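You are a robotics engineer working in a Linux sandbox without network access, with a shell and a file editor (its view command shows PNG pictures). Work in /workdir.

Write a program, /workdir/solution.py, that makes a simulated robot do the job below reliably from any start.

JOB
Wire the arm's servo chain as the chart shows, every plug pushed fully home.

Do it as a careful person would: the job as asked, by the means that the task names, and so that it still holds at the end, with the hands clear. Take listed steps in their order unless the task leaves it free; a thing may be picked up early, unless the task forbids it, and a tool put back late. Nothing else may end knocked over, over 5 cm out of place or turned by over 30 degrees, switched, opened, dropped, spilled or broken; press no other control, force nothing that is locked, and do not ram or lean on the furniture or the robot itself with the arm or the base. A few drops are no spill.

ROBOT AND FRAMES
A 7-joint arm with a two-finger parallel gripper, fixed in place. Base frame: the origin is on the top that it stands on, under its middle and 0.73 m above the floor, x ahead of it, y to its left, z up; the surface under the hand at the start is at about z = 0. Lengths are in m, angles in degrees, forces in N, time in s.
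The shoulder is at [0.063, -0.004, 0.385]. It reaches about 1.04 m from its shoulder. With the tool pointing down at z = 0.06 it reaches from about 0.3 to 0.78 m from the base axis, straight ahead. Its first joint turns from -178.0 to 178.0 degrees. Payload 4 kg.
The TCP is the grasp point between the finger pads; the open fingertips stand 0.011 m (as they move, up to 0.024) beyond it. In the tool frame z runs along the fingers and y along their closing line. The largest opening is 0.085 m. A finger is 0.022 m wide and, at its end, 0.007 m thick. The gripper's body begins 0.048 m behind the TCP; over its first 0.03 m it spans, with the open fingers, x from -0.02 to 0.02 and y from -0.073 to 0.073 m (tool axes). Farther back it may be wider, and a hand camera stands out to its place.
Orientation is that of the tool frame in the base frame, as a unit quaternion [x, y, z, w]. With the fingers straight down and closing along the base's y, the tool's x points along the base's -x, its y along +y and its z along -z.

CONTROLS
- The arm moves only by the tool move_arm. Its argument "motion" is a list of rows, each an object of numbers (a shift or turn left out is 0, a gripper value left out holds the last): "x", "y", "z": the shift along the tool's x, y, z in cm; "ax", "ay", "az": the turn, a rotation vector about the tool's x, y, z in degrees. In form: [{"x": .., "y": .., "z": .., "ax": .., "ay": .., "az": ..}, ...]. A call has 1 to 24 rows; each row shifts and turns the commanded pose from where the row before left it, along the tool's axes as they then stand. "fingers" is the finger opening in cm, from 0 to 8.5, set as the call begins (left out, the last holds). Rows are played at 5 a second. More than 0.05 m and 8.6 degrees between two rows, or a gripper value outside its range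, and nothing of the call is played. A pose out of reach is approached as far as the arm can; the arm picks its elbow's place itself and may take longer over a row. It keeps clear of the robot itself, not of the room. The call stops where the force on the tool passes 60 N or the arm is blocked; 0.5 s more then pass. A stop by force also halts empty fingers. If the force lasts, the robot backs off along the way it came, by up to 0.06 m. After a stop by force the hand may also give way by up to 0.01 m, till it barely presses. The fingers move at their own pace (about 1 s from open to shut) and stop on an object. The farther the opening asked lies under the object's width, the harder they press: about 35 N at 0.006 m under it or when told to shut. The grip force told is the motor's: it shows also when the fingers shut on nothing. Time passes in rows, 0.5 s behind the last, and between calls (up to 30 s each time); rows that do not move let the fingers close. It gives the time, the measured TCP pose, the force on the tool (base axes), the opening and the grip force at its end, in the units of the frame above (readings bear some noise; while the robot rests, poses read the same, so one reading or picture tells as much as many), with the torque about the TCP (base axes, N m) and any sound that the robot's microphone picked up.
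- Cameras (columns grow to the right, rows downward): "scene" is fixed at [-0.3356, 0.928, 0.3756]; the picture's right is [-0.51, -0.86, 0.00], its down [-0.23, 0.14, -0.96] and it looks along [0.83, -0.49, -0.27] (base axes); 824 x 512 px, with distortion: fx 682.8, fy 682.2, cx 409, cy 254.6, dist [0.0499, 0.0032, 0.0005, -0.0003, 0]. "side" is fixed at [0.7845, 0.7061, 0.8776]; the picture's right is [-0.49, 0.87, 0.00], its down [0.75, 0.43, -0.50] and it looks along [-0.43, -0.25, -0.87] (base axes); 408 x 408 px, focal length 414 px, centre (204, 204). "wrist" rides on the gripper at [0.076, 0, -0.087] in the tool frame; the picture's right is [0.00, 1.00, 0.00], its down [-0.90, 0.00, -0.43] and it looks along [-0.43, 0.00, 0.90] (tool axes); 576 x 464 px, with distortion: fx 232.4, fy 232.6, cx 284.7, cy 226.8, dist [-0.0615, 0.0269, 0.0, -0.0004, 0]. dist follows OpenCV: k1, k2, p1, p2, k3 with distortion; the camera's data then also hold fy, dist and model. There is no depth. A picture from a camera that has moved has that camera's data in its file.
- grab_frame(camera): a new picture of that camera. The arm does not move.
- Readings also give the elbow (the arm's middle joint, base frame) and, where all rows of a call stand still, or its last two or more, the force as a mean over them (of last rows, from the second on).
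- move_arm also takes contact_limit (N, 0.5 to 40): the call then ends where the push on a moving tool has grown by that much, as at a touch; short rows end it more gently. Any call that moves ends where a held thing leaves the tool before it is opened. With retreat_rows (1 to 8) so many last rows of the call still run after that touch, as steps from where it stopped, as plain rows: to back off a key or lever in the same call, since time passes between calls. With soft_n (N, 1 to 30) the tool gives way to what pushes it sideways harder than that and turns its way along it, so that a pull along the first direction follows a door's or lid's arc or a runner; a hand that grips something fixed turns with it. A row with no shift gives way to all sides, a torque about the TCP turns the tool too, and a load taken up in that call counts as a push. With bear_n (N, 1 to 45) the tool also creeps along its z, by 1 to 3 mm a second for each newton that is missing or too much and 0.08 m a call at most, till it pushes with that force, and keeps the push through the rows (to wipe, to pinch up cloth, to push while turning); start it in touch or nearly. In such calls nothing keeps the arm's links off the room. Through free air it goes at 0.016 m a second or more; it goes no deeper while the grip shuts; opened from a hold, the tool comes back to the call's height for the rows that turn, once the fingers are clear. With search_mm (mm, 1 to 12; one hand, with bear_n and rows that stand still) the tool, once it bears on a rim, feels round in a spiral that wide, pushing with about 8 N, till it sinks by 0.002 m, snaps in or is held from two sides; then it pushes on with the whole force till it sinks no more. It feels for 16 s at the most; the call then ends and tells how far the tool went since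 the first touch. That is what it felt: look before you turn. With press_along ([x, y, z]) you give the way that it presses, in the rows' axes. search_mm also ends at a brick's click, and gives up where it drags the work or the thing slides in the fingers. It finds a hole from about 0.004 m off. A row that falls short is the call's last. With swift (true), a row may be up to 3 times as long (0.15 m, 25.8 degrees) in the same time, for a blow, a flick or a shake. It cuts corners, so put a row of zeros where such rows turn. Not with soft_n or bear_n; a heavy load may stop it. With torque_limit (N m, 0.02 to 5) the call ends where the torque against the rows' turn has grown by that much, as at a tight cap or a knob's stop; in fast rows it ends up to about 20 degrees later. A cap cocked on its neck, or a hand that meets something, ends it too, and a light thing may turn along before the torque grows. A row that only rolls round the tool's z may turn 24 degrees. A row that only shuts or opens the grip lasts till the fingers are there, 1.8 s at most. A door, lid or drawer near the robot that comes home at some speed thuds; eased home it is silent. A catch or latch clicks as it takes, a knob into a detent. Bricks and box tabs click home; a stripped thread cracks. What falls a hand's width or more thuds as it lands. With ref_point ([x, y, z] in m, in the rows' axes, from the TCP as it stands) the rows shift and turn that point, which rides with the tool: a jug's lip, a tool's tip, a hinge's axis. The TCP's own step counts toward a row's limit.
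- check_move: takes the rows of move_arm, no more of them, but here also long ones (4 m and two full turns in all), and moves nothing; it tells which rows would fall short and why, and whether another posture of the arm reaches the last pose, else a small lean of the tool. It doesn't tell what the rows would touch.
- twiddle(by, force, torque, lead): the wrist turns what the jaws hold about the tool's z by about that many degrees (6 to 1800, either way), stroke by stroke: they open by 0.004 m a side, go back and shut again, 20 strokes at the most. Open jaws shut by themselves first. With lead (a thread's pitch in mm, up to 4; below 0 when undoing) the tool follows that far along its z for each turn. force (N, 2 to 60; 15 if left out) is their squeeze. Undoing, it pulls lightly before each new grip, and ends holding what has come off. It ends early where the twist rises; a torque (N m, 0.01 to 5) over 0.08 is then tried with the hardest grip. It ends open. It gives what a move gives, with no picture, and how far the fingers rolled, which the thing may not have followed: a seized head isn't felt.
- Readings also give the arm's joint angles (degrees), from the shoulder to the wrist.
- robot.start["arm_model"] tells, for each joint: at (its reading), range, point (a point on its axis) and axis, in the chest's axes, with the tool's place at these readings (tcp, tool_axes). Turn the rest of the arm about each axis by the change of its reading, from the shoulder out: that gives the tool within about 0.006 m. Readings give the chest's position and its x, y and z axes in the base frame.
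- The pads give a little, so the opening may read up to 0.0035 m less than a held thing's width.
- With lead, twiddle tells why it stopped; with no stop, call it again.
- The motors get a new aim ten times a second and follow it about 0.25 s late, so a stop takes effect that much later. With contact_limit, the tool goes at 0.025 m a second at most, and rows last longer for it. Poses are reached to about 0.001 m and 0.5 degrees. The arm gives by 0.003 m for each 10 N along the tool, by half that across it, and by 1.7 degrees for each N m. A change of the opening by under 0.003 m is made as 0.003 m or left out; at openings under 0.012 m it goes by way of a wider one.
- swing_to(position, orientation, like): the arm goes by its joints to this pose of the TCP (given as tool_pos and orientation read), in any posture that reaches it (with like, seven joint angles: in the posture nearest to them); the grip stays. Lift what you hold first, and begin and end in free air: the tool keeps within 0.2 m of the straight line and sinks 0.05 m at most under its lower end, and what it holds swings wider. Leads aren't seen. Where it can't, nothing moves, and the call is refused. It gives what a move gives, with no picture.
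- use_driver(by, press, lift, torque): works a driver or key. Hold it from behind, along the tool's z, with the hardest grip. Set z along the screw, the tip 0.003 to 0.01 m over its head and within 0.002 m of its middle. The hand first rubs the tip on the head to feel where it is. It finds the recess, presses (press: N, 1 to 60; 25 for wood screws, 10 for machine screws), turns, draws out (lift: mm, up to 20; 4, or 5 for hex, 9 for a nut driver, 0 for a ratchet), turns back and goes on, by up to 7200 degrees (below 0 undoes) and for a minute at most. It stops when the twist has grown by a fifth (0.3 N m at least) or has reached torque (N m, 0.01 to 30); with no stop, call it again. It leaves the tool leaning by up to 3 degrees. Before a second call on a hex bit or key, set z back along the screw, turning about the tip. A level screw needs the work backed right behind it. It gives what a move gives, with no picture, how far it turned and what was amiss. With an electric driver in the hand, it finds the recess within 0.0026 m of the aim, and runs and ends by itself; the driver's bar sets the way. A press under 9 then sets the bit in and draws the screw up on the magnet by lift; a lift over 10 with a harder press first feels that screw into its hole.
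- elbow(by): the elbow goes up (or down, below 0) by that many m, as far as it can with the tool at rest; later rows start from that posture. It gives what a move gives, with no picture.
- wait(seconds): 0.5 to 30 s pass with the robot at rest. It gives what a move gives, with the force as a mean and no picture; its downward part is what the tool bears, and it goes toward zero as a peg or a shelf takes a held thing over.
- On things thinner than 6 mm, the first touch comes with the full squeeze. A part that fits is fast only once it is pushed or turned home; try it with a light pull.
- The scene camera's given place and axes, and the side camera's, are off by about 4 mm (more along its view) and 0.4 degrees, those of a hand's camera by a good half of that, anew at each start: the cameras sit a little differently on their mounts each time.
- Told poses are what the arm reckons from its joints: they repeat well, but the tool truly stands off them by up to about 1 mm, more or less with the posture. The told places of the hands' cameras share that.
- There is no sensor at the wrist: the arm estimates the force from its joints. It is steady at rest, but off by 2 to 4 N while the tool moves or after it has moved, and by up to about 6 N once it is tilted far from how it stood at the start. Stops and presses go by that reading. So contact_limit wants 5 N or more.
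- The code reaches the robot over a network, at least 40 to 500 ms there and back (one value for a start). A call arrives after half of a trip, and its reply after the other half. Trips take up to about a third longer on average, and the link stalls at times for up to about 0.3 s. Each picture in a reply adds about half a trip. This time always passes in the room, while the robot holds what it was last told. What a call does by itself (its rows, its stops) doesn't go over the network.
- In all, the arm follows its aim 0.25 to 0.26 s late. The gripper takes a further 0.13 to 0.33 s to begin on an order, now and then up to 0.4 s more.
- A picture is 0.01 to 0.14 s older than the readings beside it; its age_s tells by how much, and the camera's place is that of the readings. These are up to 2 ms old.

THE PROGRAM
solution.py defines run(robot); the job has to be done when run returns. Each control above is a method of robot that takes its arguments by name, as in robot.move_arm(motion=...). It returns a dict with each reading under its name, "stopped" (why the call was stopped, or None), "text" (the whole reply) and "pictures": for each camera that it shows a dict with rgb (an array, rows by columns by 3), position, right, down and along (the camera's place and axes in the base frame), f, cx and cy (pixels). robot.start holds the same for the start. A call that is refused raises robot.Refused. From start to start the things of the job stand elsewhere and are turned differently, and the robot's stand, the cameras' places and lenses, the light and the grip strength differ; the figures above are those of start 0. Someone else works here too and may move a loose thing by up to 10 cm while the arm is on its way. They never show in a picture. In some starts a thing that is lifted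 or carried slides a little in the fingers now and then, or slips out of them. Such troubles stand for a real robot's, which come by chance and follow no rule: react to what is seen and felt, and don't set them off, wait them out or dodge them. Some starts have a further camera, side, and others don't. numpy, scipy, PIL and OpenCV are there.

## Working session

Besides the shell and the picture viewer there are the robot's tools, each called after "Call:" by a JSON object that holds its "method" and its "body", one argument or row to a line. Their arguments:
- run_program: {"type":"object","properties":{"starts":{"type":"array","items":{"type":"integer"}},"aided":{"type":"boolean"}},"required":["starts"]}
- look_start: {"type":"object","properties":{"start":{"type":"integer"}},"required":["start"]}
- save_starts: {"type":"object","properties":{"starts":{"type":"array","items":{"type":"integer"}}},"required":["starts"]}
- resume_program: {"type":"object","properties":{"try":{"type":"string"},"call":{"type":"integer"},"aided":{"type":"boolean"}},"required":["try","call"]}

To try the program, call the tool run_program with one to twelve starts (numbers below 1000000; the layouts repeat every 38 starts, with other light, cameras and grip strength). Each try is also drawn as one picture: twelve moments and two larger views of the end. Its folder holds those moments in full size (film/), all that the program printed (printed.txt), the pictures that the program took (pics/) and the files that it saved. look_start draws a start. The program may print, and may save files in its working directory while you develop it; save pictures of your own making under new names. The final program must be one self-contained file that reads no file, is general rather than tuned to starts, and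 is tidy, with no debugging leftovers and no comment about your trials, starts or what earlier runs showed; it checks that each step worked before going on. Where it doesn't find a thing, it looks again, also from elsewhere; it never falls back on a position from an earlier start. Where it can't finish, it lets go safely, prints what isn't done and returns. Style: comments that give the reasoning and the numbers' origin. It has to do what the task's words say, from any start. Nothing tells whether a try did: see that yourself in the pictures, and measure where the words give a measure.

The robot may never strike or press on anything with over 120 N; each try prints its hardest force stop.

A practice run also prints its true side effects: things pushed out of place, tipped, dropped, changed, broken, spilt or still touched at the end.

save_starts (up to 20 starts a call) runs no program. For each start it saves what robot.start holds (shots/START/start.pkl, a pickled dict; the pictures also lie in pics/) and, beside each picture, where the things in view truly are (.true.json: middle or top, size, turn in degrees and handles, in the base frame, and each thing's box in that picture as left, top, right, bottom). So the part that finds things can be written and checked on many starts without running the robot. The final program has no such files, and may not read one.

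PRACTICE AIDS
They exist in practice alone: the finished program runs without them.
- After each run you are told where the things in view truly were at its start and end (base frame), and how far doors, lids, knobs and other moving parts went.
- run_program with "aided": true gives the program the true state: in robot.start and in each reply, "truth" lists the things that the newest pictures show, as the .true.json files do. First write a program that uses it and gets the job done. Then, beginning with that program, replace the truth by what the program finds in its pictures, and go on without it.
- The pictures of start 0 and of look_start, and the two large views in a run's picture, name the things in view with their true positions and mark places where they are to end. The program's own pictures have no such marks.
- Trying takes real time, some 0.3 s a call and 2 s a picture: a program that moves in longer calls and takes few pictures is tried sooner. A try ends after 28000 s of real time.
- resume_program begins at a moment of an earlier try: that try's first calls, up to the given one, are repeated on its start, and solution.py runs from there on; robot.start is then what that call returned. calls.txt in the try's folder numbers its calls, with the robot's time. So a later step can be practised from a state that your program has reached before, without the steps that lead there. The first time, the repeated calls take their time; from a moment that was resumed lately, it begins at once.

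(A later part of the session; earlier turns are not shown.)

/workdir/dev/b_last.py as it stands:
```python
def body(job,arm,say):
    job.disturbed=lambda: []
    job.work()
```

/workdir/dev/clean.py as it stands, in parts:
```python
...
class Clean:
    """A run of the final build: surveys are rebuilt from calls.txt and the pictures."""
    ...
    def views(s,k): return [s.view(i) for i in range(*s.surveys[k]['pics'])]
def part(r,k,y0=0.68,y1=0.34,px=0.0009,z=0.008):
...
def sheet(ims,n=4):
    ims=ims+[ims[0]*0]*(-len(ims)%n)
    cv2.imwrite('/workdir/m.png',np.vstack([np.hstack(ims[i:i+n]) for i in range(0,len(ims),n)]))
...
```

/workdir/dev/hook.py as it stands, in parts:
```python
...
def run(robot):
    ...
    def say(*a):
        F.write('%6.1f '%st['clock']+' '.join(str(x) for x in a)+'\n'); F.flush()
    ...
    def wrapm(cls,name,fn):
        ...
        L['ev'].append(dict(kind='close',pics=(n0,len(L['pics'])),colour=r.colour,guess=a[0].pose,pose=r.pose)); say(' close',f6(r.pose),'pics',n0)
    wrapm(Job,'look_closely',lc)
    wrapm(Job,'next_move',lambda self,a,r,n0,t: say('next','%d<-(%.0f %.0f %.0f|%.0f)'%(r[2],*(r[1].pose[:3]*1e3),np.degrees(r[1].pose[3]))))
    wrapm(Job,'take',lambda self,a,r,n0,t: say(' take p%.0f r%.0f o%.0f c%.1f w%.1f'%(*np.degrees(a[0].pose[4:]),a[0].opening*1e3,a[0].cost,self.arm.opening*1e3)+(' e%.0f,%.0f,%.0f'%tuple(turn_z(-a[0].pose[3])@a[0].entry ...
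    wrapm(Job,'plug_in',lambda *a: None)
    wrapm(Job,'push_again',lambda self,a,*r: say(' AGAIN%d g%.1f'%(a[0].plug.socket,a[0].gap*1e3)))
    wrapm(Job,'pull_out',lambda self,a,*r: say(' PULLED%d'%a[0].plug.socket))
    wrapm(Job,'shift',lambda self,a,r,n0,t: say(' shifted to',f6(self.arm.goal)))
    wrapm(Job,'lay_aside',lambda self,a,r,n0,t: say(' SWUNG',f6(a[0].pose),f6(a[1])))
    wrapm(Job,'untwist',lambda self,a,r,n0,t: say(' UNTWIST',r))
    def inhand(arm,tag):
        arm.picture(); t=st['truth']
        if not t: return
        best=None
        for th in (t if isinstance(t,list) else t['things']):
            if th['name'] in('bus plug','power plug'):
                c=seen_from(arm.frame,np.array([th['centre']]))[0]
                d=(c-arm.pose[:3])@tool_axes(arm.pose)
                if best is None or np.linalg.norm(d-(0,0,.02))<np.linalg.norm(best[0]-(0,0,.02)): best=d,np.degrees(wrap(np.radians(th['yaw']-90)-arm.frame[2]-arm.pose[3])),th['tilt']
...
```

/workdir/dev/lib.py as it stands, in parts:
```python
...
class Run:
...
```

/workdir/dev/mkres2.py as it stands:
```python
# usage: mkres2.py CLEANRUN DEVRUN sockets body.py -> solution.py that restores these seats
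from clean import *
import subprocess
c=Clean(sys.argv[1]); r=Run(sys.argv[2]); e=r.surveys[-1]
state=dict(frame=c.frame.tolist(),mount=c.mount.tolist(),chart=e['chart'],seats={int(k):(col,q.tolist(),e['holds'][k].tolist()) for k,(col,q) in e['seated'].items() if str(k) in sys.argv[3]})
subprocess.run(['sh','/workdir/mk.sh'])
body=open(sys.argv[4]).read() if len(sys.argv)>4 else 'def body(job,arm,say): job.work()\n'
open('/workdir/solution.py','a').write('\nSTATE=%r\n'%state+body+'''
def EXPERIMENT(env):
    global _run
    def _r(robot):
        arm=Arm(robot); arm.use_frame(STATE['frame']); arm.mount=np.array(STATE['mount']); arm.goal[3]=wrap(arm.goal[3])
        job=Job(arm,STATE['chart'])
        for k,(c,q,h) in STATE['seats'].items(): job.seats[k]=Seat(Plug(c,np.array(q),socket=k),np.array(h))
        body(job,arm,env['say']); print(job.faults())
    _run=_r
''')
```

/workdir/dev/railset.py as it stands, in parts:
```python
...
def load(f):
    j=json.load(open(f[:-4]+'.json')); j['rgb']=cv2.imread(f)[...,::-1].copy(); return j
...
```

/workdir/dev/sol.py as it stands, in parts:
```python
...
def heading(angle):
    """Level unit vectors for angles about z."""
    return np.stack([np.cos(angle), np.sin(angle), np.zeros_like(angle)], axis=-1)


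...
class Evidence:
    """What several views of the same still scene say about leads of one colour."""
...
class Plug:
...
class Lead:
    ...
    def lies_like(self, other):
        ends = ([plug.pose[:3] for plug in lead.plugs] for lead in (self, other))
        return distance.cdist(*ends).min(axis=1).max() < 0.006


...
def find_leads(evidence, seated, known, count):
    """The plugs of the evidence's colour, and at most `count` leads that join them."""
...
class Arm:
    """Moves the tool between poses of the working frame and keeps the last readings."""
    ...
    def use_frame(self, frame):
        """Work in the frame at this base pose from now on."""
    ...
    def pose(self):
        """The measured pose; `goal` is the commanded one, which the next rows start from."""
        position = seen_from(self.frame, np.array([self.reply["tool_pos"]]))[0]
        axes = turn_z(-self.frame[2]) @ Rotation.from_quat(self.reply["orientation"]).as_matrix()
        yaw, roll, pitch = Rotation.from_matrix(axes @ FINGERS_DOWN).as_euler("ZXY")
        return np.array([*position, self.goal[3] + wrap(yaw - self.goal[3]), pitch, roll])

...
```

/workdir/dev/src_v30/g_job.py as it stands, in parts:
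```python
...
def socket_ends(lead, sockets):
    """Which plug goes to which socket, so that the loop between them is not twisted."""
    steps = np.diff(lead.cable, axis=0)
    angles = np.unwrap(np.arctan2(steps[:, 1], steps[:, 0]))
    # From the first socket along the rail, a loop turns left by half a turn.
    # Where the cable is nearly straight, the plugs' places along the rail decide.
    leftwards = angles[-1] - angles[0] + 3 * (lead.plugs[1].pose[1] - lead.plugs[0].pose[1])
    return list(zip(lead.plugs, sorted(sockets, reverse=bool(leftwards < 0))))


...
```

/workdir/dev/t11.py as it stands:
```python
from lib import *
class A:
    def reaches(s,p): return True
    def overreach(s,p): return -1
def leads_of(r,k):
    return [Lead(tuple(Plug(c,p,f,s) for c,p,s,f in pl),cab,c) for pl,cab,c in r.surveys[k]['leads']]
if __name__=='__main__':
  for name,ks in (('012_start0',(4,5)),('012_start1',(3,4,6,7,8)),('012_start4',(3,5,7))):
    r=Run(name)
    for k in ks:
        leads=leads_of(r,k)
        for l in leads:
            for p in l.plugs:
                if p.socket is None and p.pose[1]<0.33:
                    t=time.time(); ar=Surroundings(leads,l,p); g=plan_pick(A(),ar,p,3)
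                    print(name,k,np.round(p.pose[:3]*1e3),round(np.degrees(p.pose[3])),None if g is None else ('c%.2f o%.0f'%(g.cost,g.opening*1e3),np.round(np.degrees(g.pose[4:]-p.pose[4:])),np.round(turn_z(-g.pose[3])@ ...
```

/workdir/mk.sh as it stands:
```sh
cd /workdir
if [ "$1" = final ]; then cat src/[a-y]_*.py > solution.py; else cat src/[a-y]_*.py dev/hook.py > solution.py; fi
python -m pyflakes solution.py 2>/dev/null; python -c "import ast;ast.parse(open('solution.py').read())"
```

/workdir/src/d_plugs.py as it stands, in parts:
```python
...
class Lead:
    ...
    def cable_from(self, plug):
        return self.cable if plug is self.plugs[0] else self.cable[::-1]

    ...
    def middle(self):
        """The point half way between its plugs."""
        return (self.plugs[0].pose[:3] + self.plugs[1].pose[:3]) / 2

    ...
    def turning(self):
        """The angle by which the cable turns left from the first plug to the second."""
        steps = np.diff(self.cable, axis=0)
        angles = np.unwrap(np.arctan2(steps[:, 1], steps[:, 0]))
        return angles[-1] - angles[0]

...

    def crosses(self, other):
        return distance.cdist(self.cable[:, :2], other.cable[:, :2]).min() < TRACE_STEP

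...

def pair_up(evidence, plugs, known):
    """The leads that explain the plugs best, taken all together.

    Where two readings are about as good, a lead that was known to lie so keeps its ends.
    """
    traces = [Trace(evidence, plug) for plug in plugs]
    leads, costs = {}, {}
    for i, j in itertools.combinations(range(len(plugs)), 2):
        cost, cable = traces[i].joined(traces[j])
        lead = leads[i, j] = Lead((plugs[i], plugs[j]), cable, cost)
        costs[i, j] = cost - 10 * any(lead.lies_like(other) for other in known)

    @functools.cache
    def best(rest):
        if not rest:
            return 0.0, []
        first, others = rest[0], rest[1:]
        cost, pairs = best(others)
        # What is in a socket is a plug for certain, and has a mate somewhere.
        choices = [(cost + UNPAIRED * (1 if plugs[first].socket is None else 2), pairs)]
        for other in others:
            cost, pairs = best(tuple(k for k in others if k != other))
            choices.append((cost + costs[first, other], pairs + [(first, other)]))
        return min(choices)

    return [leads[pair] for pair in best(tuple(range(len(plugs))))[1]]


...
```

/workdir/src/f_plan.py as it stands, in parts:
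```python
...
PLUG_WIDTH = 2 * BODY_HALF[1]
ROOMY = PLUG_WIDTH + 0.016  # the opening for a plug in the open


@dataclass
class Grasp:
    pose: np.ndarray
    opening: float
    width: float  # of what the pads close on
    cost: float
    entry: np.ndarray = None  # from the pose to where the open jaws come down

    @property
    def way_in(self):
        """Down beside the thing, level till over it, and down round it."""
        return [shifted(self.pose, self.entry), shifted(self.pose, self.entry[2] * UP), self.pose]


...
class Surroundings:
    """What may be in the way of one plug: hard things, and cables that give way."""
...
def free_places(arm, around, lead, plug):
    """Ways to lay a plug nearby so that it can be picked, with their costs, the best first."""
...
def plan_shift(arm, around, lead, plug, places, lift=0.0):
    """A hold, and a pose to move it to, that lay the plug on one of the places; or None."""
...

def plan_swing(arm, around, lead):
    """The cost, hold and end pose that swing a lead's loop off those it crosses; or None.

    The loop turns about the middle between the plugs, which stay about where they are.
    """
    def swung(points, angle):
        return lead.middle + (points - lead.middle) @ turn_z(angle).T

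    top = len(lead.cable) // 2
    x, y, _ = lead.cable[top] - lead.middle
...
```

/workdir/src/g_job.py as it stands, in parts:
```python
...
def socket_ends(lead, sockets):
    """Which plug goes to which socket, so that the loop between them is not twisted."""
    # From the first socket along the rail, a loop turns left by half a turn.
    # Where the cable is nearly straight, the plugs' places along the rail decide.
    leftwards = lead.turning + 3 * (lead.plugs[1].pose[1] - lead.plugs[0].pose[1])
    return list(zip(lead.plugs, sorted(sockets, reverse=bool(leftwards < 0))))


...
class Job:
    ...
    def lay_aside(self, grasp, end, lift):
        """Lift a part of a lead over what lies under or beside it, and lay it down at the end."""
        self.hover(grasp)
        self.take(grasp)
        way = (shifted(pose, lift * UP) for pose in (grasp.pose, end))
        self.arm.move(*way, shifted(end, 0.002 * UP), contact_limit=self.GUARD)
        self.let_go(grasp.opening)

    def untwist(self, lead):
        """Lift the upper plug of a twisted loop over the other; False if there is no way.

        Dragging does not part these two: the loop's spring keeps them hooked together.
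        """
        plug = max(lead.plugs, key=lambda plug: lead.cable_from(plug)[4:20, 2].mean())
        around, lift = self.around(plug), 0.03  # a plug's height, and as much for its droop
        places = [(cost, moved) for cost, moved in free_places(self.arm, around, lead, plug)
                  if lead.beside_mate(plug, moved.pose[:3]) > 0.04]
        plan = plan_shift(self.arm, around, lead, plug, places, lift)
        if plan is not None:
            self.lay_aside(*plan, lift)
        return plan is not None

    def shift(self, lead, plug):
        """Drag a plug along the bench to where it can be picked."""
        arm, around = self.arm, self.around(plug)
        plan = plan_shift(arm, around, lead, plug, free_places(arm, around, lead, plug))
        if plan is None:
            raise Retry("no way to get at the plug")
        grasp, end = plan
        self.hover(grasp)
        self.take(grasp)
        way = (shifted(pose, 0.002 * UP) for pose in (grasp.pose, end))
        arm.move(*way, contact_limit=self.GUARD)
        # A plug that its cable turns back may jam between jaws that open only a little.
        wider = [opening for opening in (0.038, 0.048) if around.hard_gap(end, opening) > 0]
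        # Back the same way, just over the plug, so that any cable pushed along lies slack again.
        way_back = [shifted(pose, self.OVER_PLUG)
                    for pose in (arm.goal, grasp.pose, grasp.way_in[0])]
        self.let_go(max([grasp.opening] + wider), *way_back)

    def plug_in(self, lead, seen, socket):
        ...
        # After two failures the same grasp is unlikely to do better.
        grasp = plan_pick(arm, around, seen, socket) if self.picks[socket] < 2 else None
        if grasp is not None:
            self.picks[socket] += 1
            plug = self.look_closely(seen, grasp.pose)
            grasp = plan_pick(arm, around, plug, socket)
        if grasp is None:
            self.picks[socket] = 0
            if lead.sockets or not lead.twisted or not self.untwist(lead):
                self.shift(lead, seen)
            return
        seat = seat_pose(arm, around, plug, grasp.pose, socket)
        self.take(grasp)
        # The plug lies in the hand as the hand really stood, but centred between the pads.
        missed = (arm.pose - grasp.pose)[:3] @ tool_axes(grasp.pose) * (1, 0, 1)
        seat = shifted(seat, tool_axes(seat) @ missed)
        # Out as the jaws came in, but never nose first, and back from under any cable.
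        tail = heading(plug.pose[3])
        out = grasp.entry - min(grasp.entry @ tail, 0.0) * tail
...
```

```bash
cd /workdir && cp -r src dev/src_v31 && python - <<'E'
p='src/d_plugs.py'; s=open(p).read()
a=s.index("    @property\n    def turning(self)"); b=s.index("    def crosses(self, other):")
s=s[:a]+s[b:]
s=s.replace('''def pair_up(evidence, plugs, known):
''','''def first_crossing(a, b):
    """The steps along two lines of points at which they first cross, seen from above; or None."""
    def cuts(line, other):
        """Which pieces of the other line go from one side of which piece of this to its other."""
        piece, offset = np.diff(line, axis=0)[:, None], other - line[:-1, None]
        return np.diff(piece[..., 0] * offset[..., 1] > piece[..., 1] * offset[..., 0], axis=1)

    return min(np.argwhere(cuts(a, b) & cuts(b, a).T), key=sum, default=None)


def pair_up(evidence, plugs, known):
''')
open(p,'w').write(s)

p='src/f_plan.py'; s=open(p).read()
s=s.replace('''def plan_swing(arm, around, lead):
''','''def plan_unhooking(arm, plugs, leads, plug):
    """A hold and an end pose that part a plug from one that it is hooked to; or None.

    Where the cables of two plugs cross, their spring draws the plugs together, and a drag
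    takes both along. So the plug of the upper cable is lifted to the other one's far side.
    """
    lead_of = {end: lead for lead in leads for end in lead.plugs if end.socket is None}
    gaps = {end: np.linalg.norm((end.pose - plug.pose)[:3]) for end in lead_of if end is not plug}
    if min(gaps.values(), default=np.inf) > 0.04:
        return None
    pair = plug, min(gaps, key=gaps.get)
    strands = [np.vstack([end.pose[:3], lead_of[end].cable_from(end)[:28]]) for end in pair]
    crossing = first_crossing(*strands)
    if crossing is None:
        return None
    # Over 50 mm round the crossing, but not where the plugs still hold their cables up.
    heights = [strand[max(step - 5, 6):][:10, 2].mean() for strand, step in zip(strands, crossing)]
    upper, lower = pair if heights[0] > heights[1] else pair[::-1]
    x, y, _ = sum(strand[15] - strand[0] for strand in strands)
    far_side = heading(np.arctan2(y, x) + np.pi / 2)
    far_side *= np.sign((lower.pose - upper.pose)[:3] @ far_side)
    lead, around = lead_of[upper], Surroundings(plugs, leads, upper)
    places = [(cost, moved) for cost, moved in free_places(arm, around, lead, upper)
              if (moved.pose - lower.pose)[:3] @ far_side > 0.04]
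    return plan_shift(arm, around, lead, upper, places, UNHOOKING_LIFT)


def plan_swing(arm, around, lead):
''')
s=s.replace('''ROOMY = PLUG_WIDTH + 0.016  # the opening for a plug in the open
''','''ROOMY = PLUG_WIDTH + 0.016  # the opening for a plug in the open
UNHOOKING_LIFT = 0.03  # a plug's height, and as much again for the droop of one held by its cable
''')
open(p,'w').write(s)

p='src/g_job.py'; s=open(p).read()
a=s.index("    def untwist(self"); b=s.index("    def shift(self")
s=s[:a]+s[b:]
s=s.replace('''            if lead.sockets or not lead.twisted or not self.untwist(lead):
                self.shift(lead, seen)
''','''            self.shift(lead, seen)
''')
s=s.replace('''        """Drag a plug along the bench to where it can be picked."""
        arm, around = self.arm, self.around(plug)
''','''        """Unhook a plug, or else drag it along the bench, so that it can be picked."""
        arm, around = self.arm, self.around(plug)
        plan = plan_unhooking(arm, self.plugs, self.leads, plug)
        if plan is not None:
            self.lay_aside(*plan, UNHOOKING_LIFT)
            return
''')
s=s.replace('''    # From the first socket along the rail, a loop turns left''','''    steps = np.diff(lead.cable, axis=0)
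    angles = np.unwrap(np.arctan2(steps[:, 1], steps[:, 0]))
    # From the first socket along the rail, a loop turns left''')
s=s.replace("leftwards = lead.turning + 3 *","leftwards = angles[-1] - angles[0] + 3 *")
open(p,'w').write(s)
p='dev/hook.py'; s=open(p).read()
s=s.replace("\n    wrapm(Job,'untwist',lambda self,a,r,n0,t: say(' UNTWIST',r))","").replace("say(' SWUNG',f6","say(' SWUNG' if len(a)<3 else ' UNHOOKED',f6")
open(p,'w').write(s)
E
cd dev && cat > t59.py <<'E'
from clean import *
f6=lambda p:'(%.0f %.0f %.0f|%.0f %.0f %.0f)'%(*(np.array(p[:3])*1e3),*np.degrees(p[3:6]))
orig=sol.plan_shift
def spy(arm,around,lead,plug,places,lift=0.0):
    print('   up',f6(plug.pose),len(places),end=' '); return orig(arm,around,lead,plug,places,lift)
sol.plan_shift=spy
for run,t,lay in(('034_start149','t54',35),('034_start154','t58',2)):
    r=Clean(run)
    res={**pickle.load(open(t+'_0.pkl','rb')),**pickle.load(open(t+'_1.pkl','rb'))}
    d=[p for p in glob.glob('../shots/*/start.pkl') if int(p.split('/')[2])%38==lay][0]
    class R: start=pickle.load(open(d,'rb'))
    arm=Arm(R); arm.use_frame(r.frame); arm.goal[3]=0
    for key in sorted(res):
        pl,leads=res[key]
        L=[l for l in leads if (l.middle[1]>0.44 if lay==35 else len(l.sockets)==1)]
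        for l in L[:1]:
            p=[p for p in l.plugs if p.socket is None][0]
            print(key,end=' '); x=plan_unhooking(arm,pl,leads,p)
            print(None if x is None else ('hold',f6(x[0].pose),'w%.0f c%.1f'%(x[0].width*1e3,x[0].cost),f6(x[1])))
    if lay==2: print([(k,r.call[s['pics'][1]-1]) for k,s in enumerate(r.surveys)])
E
python t59.py
```

```text
('034_start149', 0) None
('034_start149', 8)    up (100 531 8|-11 0 0) 3 None
('034_start149', 9)    up (62 545 8|-7 0 0) 3 None
('034_start149', 10)    up (98 484 8|-16 0 0) 81 ('hold', '(85 480 33|9 -15 15)', 'w16 c1.3', '(70 570 33|9 -15 15)')
('034_start149', 11)    up (94 453 8|-25 0 0) 75 None
('034_start149', 12)    up (58 514 8|-11 0 0) 48 ('hold', '(56 506 33|14 -15 15)', 'w16 c1.2', '(116 551 33|14 -15 15)')
('034_start149', 13) None
('034_start149', 14)    up (105 453 8|-3 0 0) 84 ('hold', '(91 448 33|-3 -15 15)', 'w16 c0.9', '(61 538 33|-3 -15 15)')
('034_start149', 15)    up (58 519 8|2 0 0) 27 None
('034_start149', 16)    up (80 453 8|-5 0 0) 75 ('hold', '(66 452 28|20 -15 0)', 'w16 c1.1', '(66 542 28|20 -15 0)')
('034_start149', 17)    up (156 452 8|-8 0 0) 45 ('hold', '(170 442 33|-33 15 15)', 'w16 c1.3', '(140 532 33|-33 15 15)')
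('034_start149', 18)    up (94 501 8|1 0 0) 48 ('hold', '(85 496 33|1 -30 15)', 'w16 c1.2', '(145 541 33|1 -30 15)')
('034_start149', 19)    up (102 438 8|-10 0 0) 72 ('hold', '(94 439 28|15 0 0)', 'w16 c0.8', '(79 529 28|15 0 0)')
('034_start149', 20)    up (57 491 8|-5 0 0) 63 ('hold', '(49 492 28|-5 0 0)', 'w16 c0.0', '(64 567 28|-5 0 0)')
('034_start149', 22)    up (65 470 8|-1 0 0) 66 ('hold', '(57 470 28|-1 0 0)', 'w16 c0.1', '(72 545 28|-1 0 0)')
('035_start149', 9)    up (107 539 8|2 0 0) 0 None
('035_start149', 10)    up (110 534 8|-12 0 0) 12 ('hold', '(97 528 34|13 -15 15)', 'w16 c1.4', '(157 573 34|13 -15 15)')
('035_start149', 11)    up (110 534 8|-14 0 0) 12 ('hold', '(97 529 34|11 -15 15)', 'w16 c1.4', '(157 574 34|11 -15 15)')
('035_start149', 12)    up (110 534 8|-13 0 0) 15 ('hold', '(97 529 34|12 -15 15)', 'w16 c1.4', '(157 574 34|12 -15 15)')
('035_start149', 13)    up (109 535 8|-12 0 0) 15 ('hold', '(97 530 34|13 -15 15)', 'w16 c1.4', '(157 575 34|13 -15 15)')
('035_start149', 14) None
('035_start149', 15)    up (110 535 8|-9 0 0) 12 ('hold', '(92 529 33|16 -30 15)', 'w16 c1.5', '(152 574 33|16 -30 15)')
('035_start149', 16)    up (102 545 8|-29 0 0) 30 ('hold', '(135 515 29|-43 0 15)', 'w4 c1.1', '(210 530 29|-43 0 15)')
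9 None
10    up (57 360 8|-38 0 0) 55 ('hold', '(101 325 28|-38 0 0)', 'w4 c0.7', '(191 370 28|-38 0 0)')
11    up (64 352 8|-64 0 0) 3 ('hold', '(63 367 31|-64 -15 -15)', 'w16 c0.8', '(63 277 31|-64 -15 -15)')
12    up (122 309 8|-39 0 0) 42 ('hold', '(150 286 28|-39 0 0)', 'w4 c1.1', '(225 361 28|-39 0 0)')
13    up (112 355 8|-89 0 0) 18 ('hold', '(123 291 28|-62 0 0)', 'w4 c1.4', '(78 246 28|-62 0 0)')
14    up (124 339 8|-77 0 0) 36 ('hold', '(147 277 28|-63 0 0)', 'w4 c1.4', '(87 247 28|-63 0 0)')
15    up (173 323 8|-78 0 0) 90 ('hold', '(195 261 28|-64 0 0)', 'w4 c1.4', '(120 261 28|-64 0 0)')
16    up (122 345 8|-93 0 0) 18 ('hold', '(122 353 28|87 0 0)', 'w16 c0.4', '(62 263 28|87 0 0)')
17    up (116 394 8|-48 0 0) 1 ('hold', '(109 392 31|-48 -15 15)', 'w16 c0.8', '(199 377 31|-48 -15 15)')
[(0, 24), (1, 42), (2, 60), (3, 86), (4, 112), (5, 138), (6, 164), (7, 190), (8, 216), (9, 242), (10, 263), (11, 282), (12, 301), (13, 320), (14, 339), (15, 358), (16, 377), (17, 396), (18, 422), (19, 449), (20, 475), (21, 602)]
```

```bash
cd /workdir && python - <<'E'
p='src/g_job.py'; s=open(p).read()
s=s.replace('''        plan = plan_unhooking(arm, self.plugs, self.leads, plug)
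        if plan is not None:
''','''        plan = plan_unhooking(arm, self.plugs, self.leads, plug)
        # A crossing may be seen wrongly time after time, so every third step is a drag.
        if plan is not None and self.tries.total() % 3:
''')
open(p,'w').write(s)
E
cd dev && python mkres2.py 034_start154 029_start116 0123589 b_last.py
```

```text
(no output)
```

Call:
{"method": "resume_program", "body": {
  "try": "034_start154",
  "call": 242,
  "aided": false
}}

```text
start 154: the program ran to its end; ended at 1175 s after 211 calls; force stops 0; side effects: none; picture: runs/040_start154/film.png
truly, at the start (base frame, m): power lead middle [0.62, -0.047, 0.003]; power plug middle [0.519, -0.014, 0.008], turned 59.0 degrees; power plug middle [0.544, 0.027, 0.008], turned 59.0 degrees; bus lead middle [0.667, 0.115, 0.003]; bus plug middle [0.562, 0.136, 0.008], turned 66.0 degrees; bus plug middle [0.581, 0.18, 0.008], turned 66.0 degrees; bus lead middle [0.614, 0.325, 0.004]; bus plug middle [0.513, 0.277, 0.008], turned 107.0 degrees; bus plug middle [0.513, 0.319, 0.008], turned 108.0 degrees; bus lead middle [0.587, 0.385, 0.004]; bus plug middle [0.479, 0.392, 0.008], turned 76.0 degrees; bus plug middle [0.493, 0.432, 0.008], turned 76.0 degrees; bus lead middle [0.659, 0.593, 0.003]; bus plug middle [0.591, 0.509, 0.008], turned 128.0 degrees; bus plug middle [0.562, 0.547, 0.008], turned 128.0 degrees; wiring chart middle [0.246, 0.181, 0.133], turned 88.0 degrees
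truly, at the end (base frame, m): power lead middle [0.527, 0.049, 0.022]; power plug middle [0.427, 0.005, 0.042], turned 90.0 degrees; power plug middle [0.427, 0.093, 0.042], turned 90.0 degrees; bus lead middle [0.514, 0.21, 0.018]; bus plug middle [0.426, 0.127, 0.042], turned 90.0 degrees; bus plug middle [0.426, 0.302, 0.041], turned 88.0 degrees; bus lead middle [0.524, 0.268, 0.022]; bus plug middle [0.426, 0.201, 0.042], turned 90.0 degrees; bus plug middle [0.425, 0.337, 0.042], turned 90.0 degrees; bus lead middle [0.519, 0.322, 0.023]; bus plug middle [0.426, 0.235, 0.042], turned 90.0 degrees; bus plug middle [0.425, 0.405, 0.042], turned 90.0 degrees; bus lead middle [0.528, 0.473, 0.022]; bus plug middle [0.425, 0.439, 0.042], turned 90.0 degrees; bus plug middle [0.426, 0.507, 0.042], turned 90.0 degrees; wiring chart middle [0.246, 0.181, 0.133], turned 88.0 degrees
Looking again: the fingers did not close on the lead alone.
Looking again: the fingers did not close on the lead alone.
[]
```

Call:
{"method": "resume_program", "body": {
  "try": "034_start154",
  "call": 282,
  "aided": false
}}

```text
start 154: the program ran to its end; ended at 1052 s after 128 calls; force stops 0; side effects: none; picture: runs/041_start154/film.png
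truly, at the start (base frame, m): power lead middle [0.62, -0.047, 0.003]; power plug middle [0.519, -0.014, 0.008], turned 59.0 degrees; power plug middle [0.544, 0.027, 0.008], turned 59.0 degrees; bus lead middle [0.667, 0.115, 0.003]; bus plug middle [0.562, 0.136, 0.008], turned 66.0 degrees; bus plug middle [0.581, 0.18, 0.008], turned 66.0 degrees; bus lead middle [0.614, 0.325, 0.004]; bus plug middle [0.513, 0.277, 0.008], turned 107.0 degrees; bus plug middle [0.513, 0.319, 0.008], turned 108.0 degrees; bus lead middle [0.587, 0.385, 0.004]; bus plug middle [0.479, 0.392, 0.008], turned 76.0 degrees; bus plug middle [0.493, 0.432, 0.008], turned 76.0 degrees; bus lead middle [0.659, 0.593, 0.003]; bus plug middle [0.591, 0.509, 0.008], turned 128.0 degrees; bus plug middle [0.562, 0.547, 0.008], turned 128.0 degrees; wiring chart middle [0.246, 0.181, 0.133], turned 88.0 degrees
truly, at the end (base frame, m): power lead middle [0.527, 0.049, 0.022]; power plug middle [0.427, 0.005, 0.042], turned 90.0 degrees; power plug middle [0.427, 0.093, 0.042], turned 90.0 degrees; bus lead middle [0.52, 0.213, 0.022]; bus plug middle [0.426, 0.127, 0.042], turned 90.0 degrees; bus plug middle [0.427, 0.303, 0.042], turned 90.0 degrees; bus lead middle [0.525, 0.269, 0.025]; bus plug middle [0.426, 0.201, 0.042], turned 90.0 degrees; bus plug middle [0.425, 0.337, 0.042], turned 90.0 degrees; bus lead middle [0.52, 0.322, 0.021]; bus plug middle [0.425, 0.235, 0.042], turned 90.0 degrees; bus plug middle [0.425, 0.405, 0.042], turned 90.0 degrees; bus lead middle [0.528, 0.472, 0.022]; bus plug middle [0.426, 0.439, 0.042], turned 90.0 degrees; bus plug middle [0.426, 0.507, 0.042], turned 90.0 degrees; wiring chart middle [0.246, 0.181, 0.133], turned 88.0 degrees
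[]
```

Call:
{"method": "resume_program", "body": {
  "try": "034_start154",
  "call": 320,
  "aided": false
}}

```text
start 154: the program ran to its end; ended at 1310 s after 180 calls; force stops 0; side effects: none; picture: runs/042_start154/film.png
truly, at the start (base frame, m): power lead middle [0.62, -0.047, 0.003]; power plug middle [0.519, -0.014, 0.008], turned 59.0 degrees; power plug middle [0.544, 0.027, 0.008], turned 59.0 degrees; bus lead middle [0.667, 0.115, 0.003]; bus plug middle [0.562, 0.136, 0.008], turned 66.0 degrees; bus plug middle [0.581, 0.18, 0.008], turned 66.0 degrees; bus lead middle [0.614, 0.325, 0.004]; bus plug middle [0.513, 0.277, 0.008], turned 107.0 degrees; bus plug middle [0.513, 0.319, 0.008], turned 108.0 degrees; bus lead middle [0.587, 0.385, 0.004]; bus plug middle [0.479, 0.392, 0.008], turned 76.0 degrees; bus plug middle [0.493, 0.432, 0.008], turned 76.0 degrees; bus lead middle [0.659, 0.593, 0.003]; bus plug middle [0.591, 0.509, 0.008], turned 128.0 degrees; bus plug middle [0.562, 0.547, 0.008], turned 128.0 degrees; wiring chart middle [0.246, 0.181, 0.133], turned 88.0 degrees
truly, at the end (base frame, m): power lead middle [0.527, 0.049, 0.022]; power plug middle [0.427, 0.005, 0.042], turned 90.0 degrees; power plug middle [0.427, 0.093, 0.042], turned 90.0 degrees; bus lead middle [0.517, 0.209, 0.02]; bus plug middle [0.426, 0.127, 0.042], turned 90.0 degrees; bus plug middle [0.426, 0.303, 0.042], turned 90.0 degrees; bus lead middle [0.488, 0.275, 0.032]; bus plug middle [0.426, 0.201, 0.042], turned 91.0 degrees; bus plug middle [0.426, 0.337, 0.042], turned 89.0 degrees; bus lead middle [0.507, 0.31, 0.025]; bus plug middle [0.426, 0.235, 0.042], turned 90.0 degrees; bus plug middle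 [0.426, 0.405, 0.042], turned 89.0 degrees; bus lead middle [0.528, 0.473, 0.022]; bus plug middle [0.425, 0.439, 0.042], turned 90.0 degrees; bus plug middle [0.426, 0.507, 0.042], turned 90.0 degrees; wiring chart middle [0.246, 0.181, 0.133], turned 88.0 degrees
Looking again: the fingers did not close on the lead alone.
[]
```

```bash
cd /workdir; for r in 040 041 042; do echo == $r; grep -v -e survey -e '   mv' -e ' close' runs/${r}_start154/trace.txt | cut -c8-90 | tr '\n' ';' | sed 's/next /\n/g'; done; cd dev; python - <<'E'
from clean import *
ims=[]
for n,ks in(('040',range(8)),('041',range(3)),('042',range(9))):
    r=Run(n+'_start154'); ims+=[part(r,k,0.50,0.16) for k in ks if k<len(r.surveys)]
sheet(ims)
E
```

```text
== 040

6<-(85 344 8|-37);
6<-(66 354 8|-42); take p0 r0 o20 c0.7 w3.2; UNHOOKED (108.9 317.7 28.5|-35 0 0) (198.9 362.7 28.5|-35 0 0); shifted to (199.0 362.7 189.8|-35 -0 0);
6<-(139 374 8|-32);
6<-(110 382 8|-35); take p0 r0 o20 c1.6 w3.2; UNHOOKED (153.2 348.4 28.5|-61 0 0) (123.2 273.4 28.5|-61 0 0); shifted to (123.3 273.5 189.9|-61 -0 0);
6<-(94 317 8|-44); take p0 r0 o32 c0.0 w16.1; UNHOOKED (105.9 360.4 28.5|-84 0 0) (60.9 270.4 28.5|-84 0 0); shifted to (61.1 270.4 189.9|-84 0 -0);
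6<-(95 318 8|-35); take p0 r0 o32 c-0.0 w16.1; home;
4<-(71 283 10|-44); take p0 r0 o20 c0.5 w3.2; shifted to (96.7 258.0 190.0|-42 0 0);
4<-(114 267 8|-42); take p0 r0 o32 c0.7 w16.1; home;
7<-(156 348 8|-73); take p0 r0 o32 c-0.0 w16.1; home;== 041

6<-(55 328 8|-36); take p-15 r-15 o32 c0.8 w17.3; !stop2; UNHOOKED (62.9 367.6 31.2|-64 -15 -15) (62.9 277.6 31.2|-64 -15 -15); shifted to (76.7 329.7 182.0|-64 -14 -15);
6<-(55 329 8|-34); take p0 r-8 o32 c0.6 w16.3; shifted to (61.2 352.4 188.7|-34 -0 -8);
6<-(68 360 8|-41); take p0 r0 o32 c-0.0 w16.1; home;
4<-(65 290 8|-41); take p12 r0 o26 c1.0 w16.1 e-0,-40,12; home;
7<-(101 400 8|-54); take p0 r0 o32 c0.0 w16.1; home;== 042

6<-(96 339 8|-56); take p0 r0 o20 c1.4 w3.2; UNHOOKED (118.5 300.3 28.5|-65 0 0) (73.5 240.3 28.5|-65 0 0); shifted to (73.5 240.7 190.0|-65 -0 -0);
6<-(93 337 8|-53); take p0 r0 o13 c0.5 w3.2; shifted to (114.6 308.7 190.0|-51 0 0);
6<-(77 382 8|-51); take p0 r0 o32 c0.1 w16.1; shifted to (72.1 387.8 190.1|-50 -0 0);
6<-(60 398 8|-44); take p0 r0 o32 c-0.0 w16.1; home;
4<-(71 336 8|-76); !stop4;
4<-(67 325 8|-70); take p0 r0 o26 c0.8 w16.1 e-16,28,12; home;
7<-(109 340 8|-89); take p0 r0 o32 c-0.0 w16.1; stuck5; stuck5; home;
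```

View /workdir/m.png

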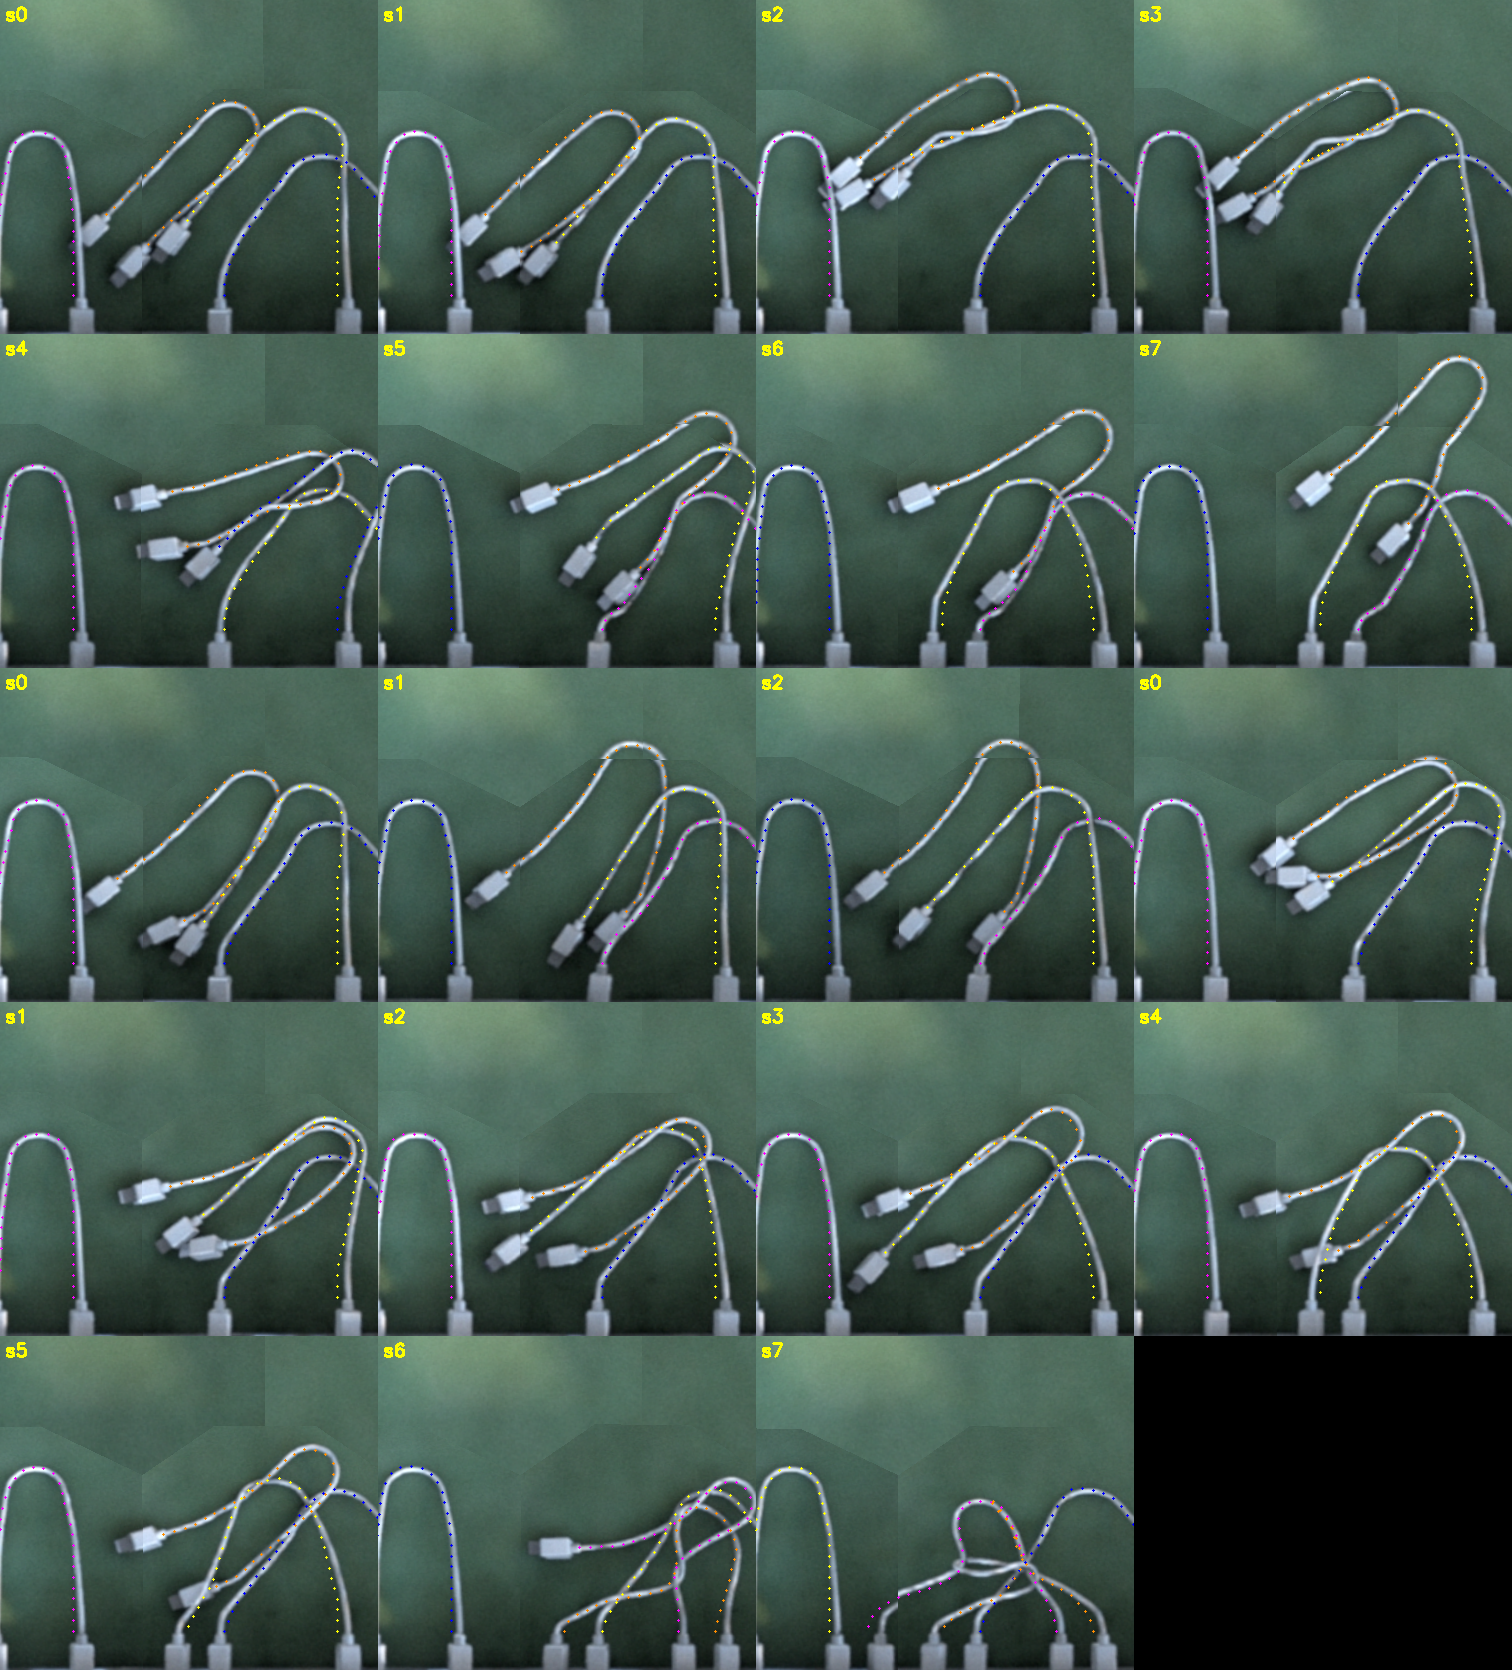

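```bash
cd /workdir/dev && cat > t60.py <<'E'
from clean import *
from t11 import leads_of
jobs=[(n,k) for n,ks in (('033_start191',(0,4,8)),('033_start126',(3,6)),('033_start132',(2,6)),('030_start128',(0,5)),('033_start167',(0,7)),('030_start122',(4,8)),('033_start134',(5,9)),('029_start115',(14,22)),('030_start143',(6,))) for k in ks]
cnt=[0]; o=sol.plug_at
def pa(*a): cnt[0]+=1; return o(*a)
sol.plug_at=pa
for n,k in jobs[int(sys.argv[1])::2]:
    r=Run(n); s=r.surveys[k]; vs=r.views(k)[:5]; old=leads_of(r,k); new=[]; extra=0; t=time.time(); cnt[0]=0
    for col,c in(('white',4),('red',1)):
        seated=[Plug(cc,q,socket=so) for so,(cc,q) in s['seated'].items() if cc==col]
        pl,leads=find_leads(Evidence(vs,col),seated,leads_of(r,k-1) if k else [],c); new+=leads; extra+=len(pl)-2*len(leads)
    print(n,k,'n%d'%len(new),'same',sum(any(l.lies_like(m) for m in old) for l in new),'extra',extra,'seeds',cnt[0],'%.0fs'%(time.time()-t),[round(l.cost) for l in new],flush=True)
E
python -c "import lib"; (python t60.py 0 > o0.txt & sleep 3; python t60.py 1 > o1.txt; wait); cat o0.txt o1.txt; python - <<'E'
from clean import *
r=Clean('034_start146'); ims=[part(r,k,0.24,-0.10) for k in range(8,14)]
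r=Clean('034_start148'); ims+=[part(r,k,0.60,0.26) for k in (11,12,13)]
r=Clean('034_start142'); ims+=[part(r,k,0.24,-0.10) for k in (1,2,10)]
sheet(ims)
E
```

```text
033_start191 0 n5 same 5 extra 0 seeds 12 14s [8, 8, 8, 10, 10]
033_start191 8 n5 same 5 extra 0 seeds 16 15s [8, 8, 8, 8, 9]
033_start126 6 n5 same 5 extra 0 seeds 17 15s [7, 7, 8, 10, 11]
033_start132 6 n5 same 5 extra 0 seeds 11 13s [7, 7, 8, 7, 9]
030_start128 5 n5 same 5 extra 0 seeds 12 15s [8, 8, 11, 13, 11]
033_start167 7 n5 same 5 extra 0 seeds 14 18s [6, 7, 8, 8, 8]
030_start122 8 n5 same 5 extra 0 seeds 14 16s [7, 8, 9, 7, 9]
033_start134 9 n5 same 5 extra 0 seeds 14 15s [7, 7, 8, 8, 9]
029_start115 22 n5 same 5 extra 0 seeds 20 20s [8, 8, 8, 10, 10]
033_start191 4 n5 same 5 extra 0 seeds 13 14s [8, 8, 8, 8, 11]
033_start126 3 n5 same 5 extra 0 seeds 14 13s [6, 7, 9, 17, 12]
033_start132 2 n5 same 5 extra 0 seeds 11 13s [8, 6, 7, 9, 9]
030_start128 0 n5 same 5 extra 0 seeds 12 13s [7, 8, 11, 13, 11]
033_start167 0 n5 same 5 extra 0 seeds 12 13s [8, 9, 9, 11, 15]
030_start122 4 n5 same 5 extra 0 seeds 11 13s [8, 8, 8, 8, 9]
033_start134 5 n5 same 5 extra 0 seeds 14 16s [8, 7, 8, 14, 8]
029_start115 14 n5 same 5 extra 0 seeds 18 31s [7, 8, 8, 9, 9]
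030_start143 6 n5 same 5 extra 1 seeds 14 14s [7, 8, 8, 11, 10]
```

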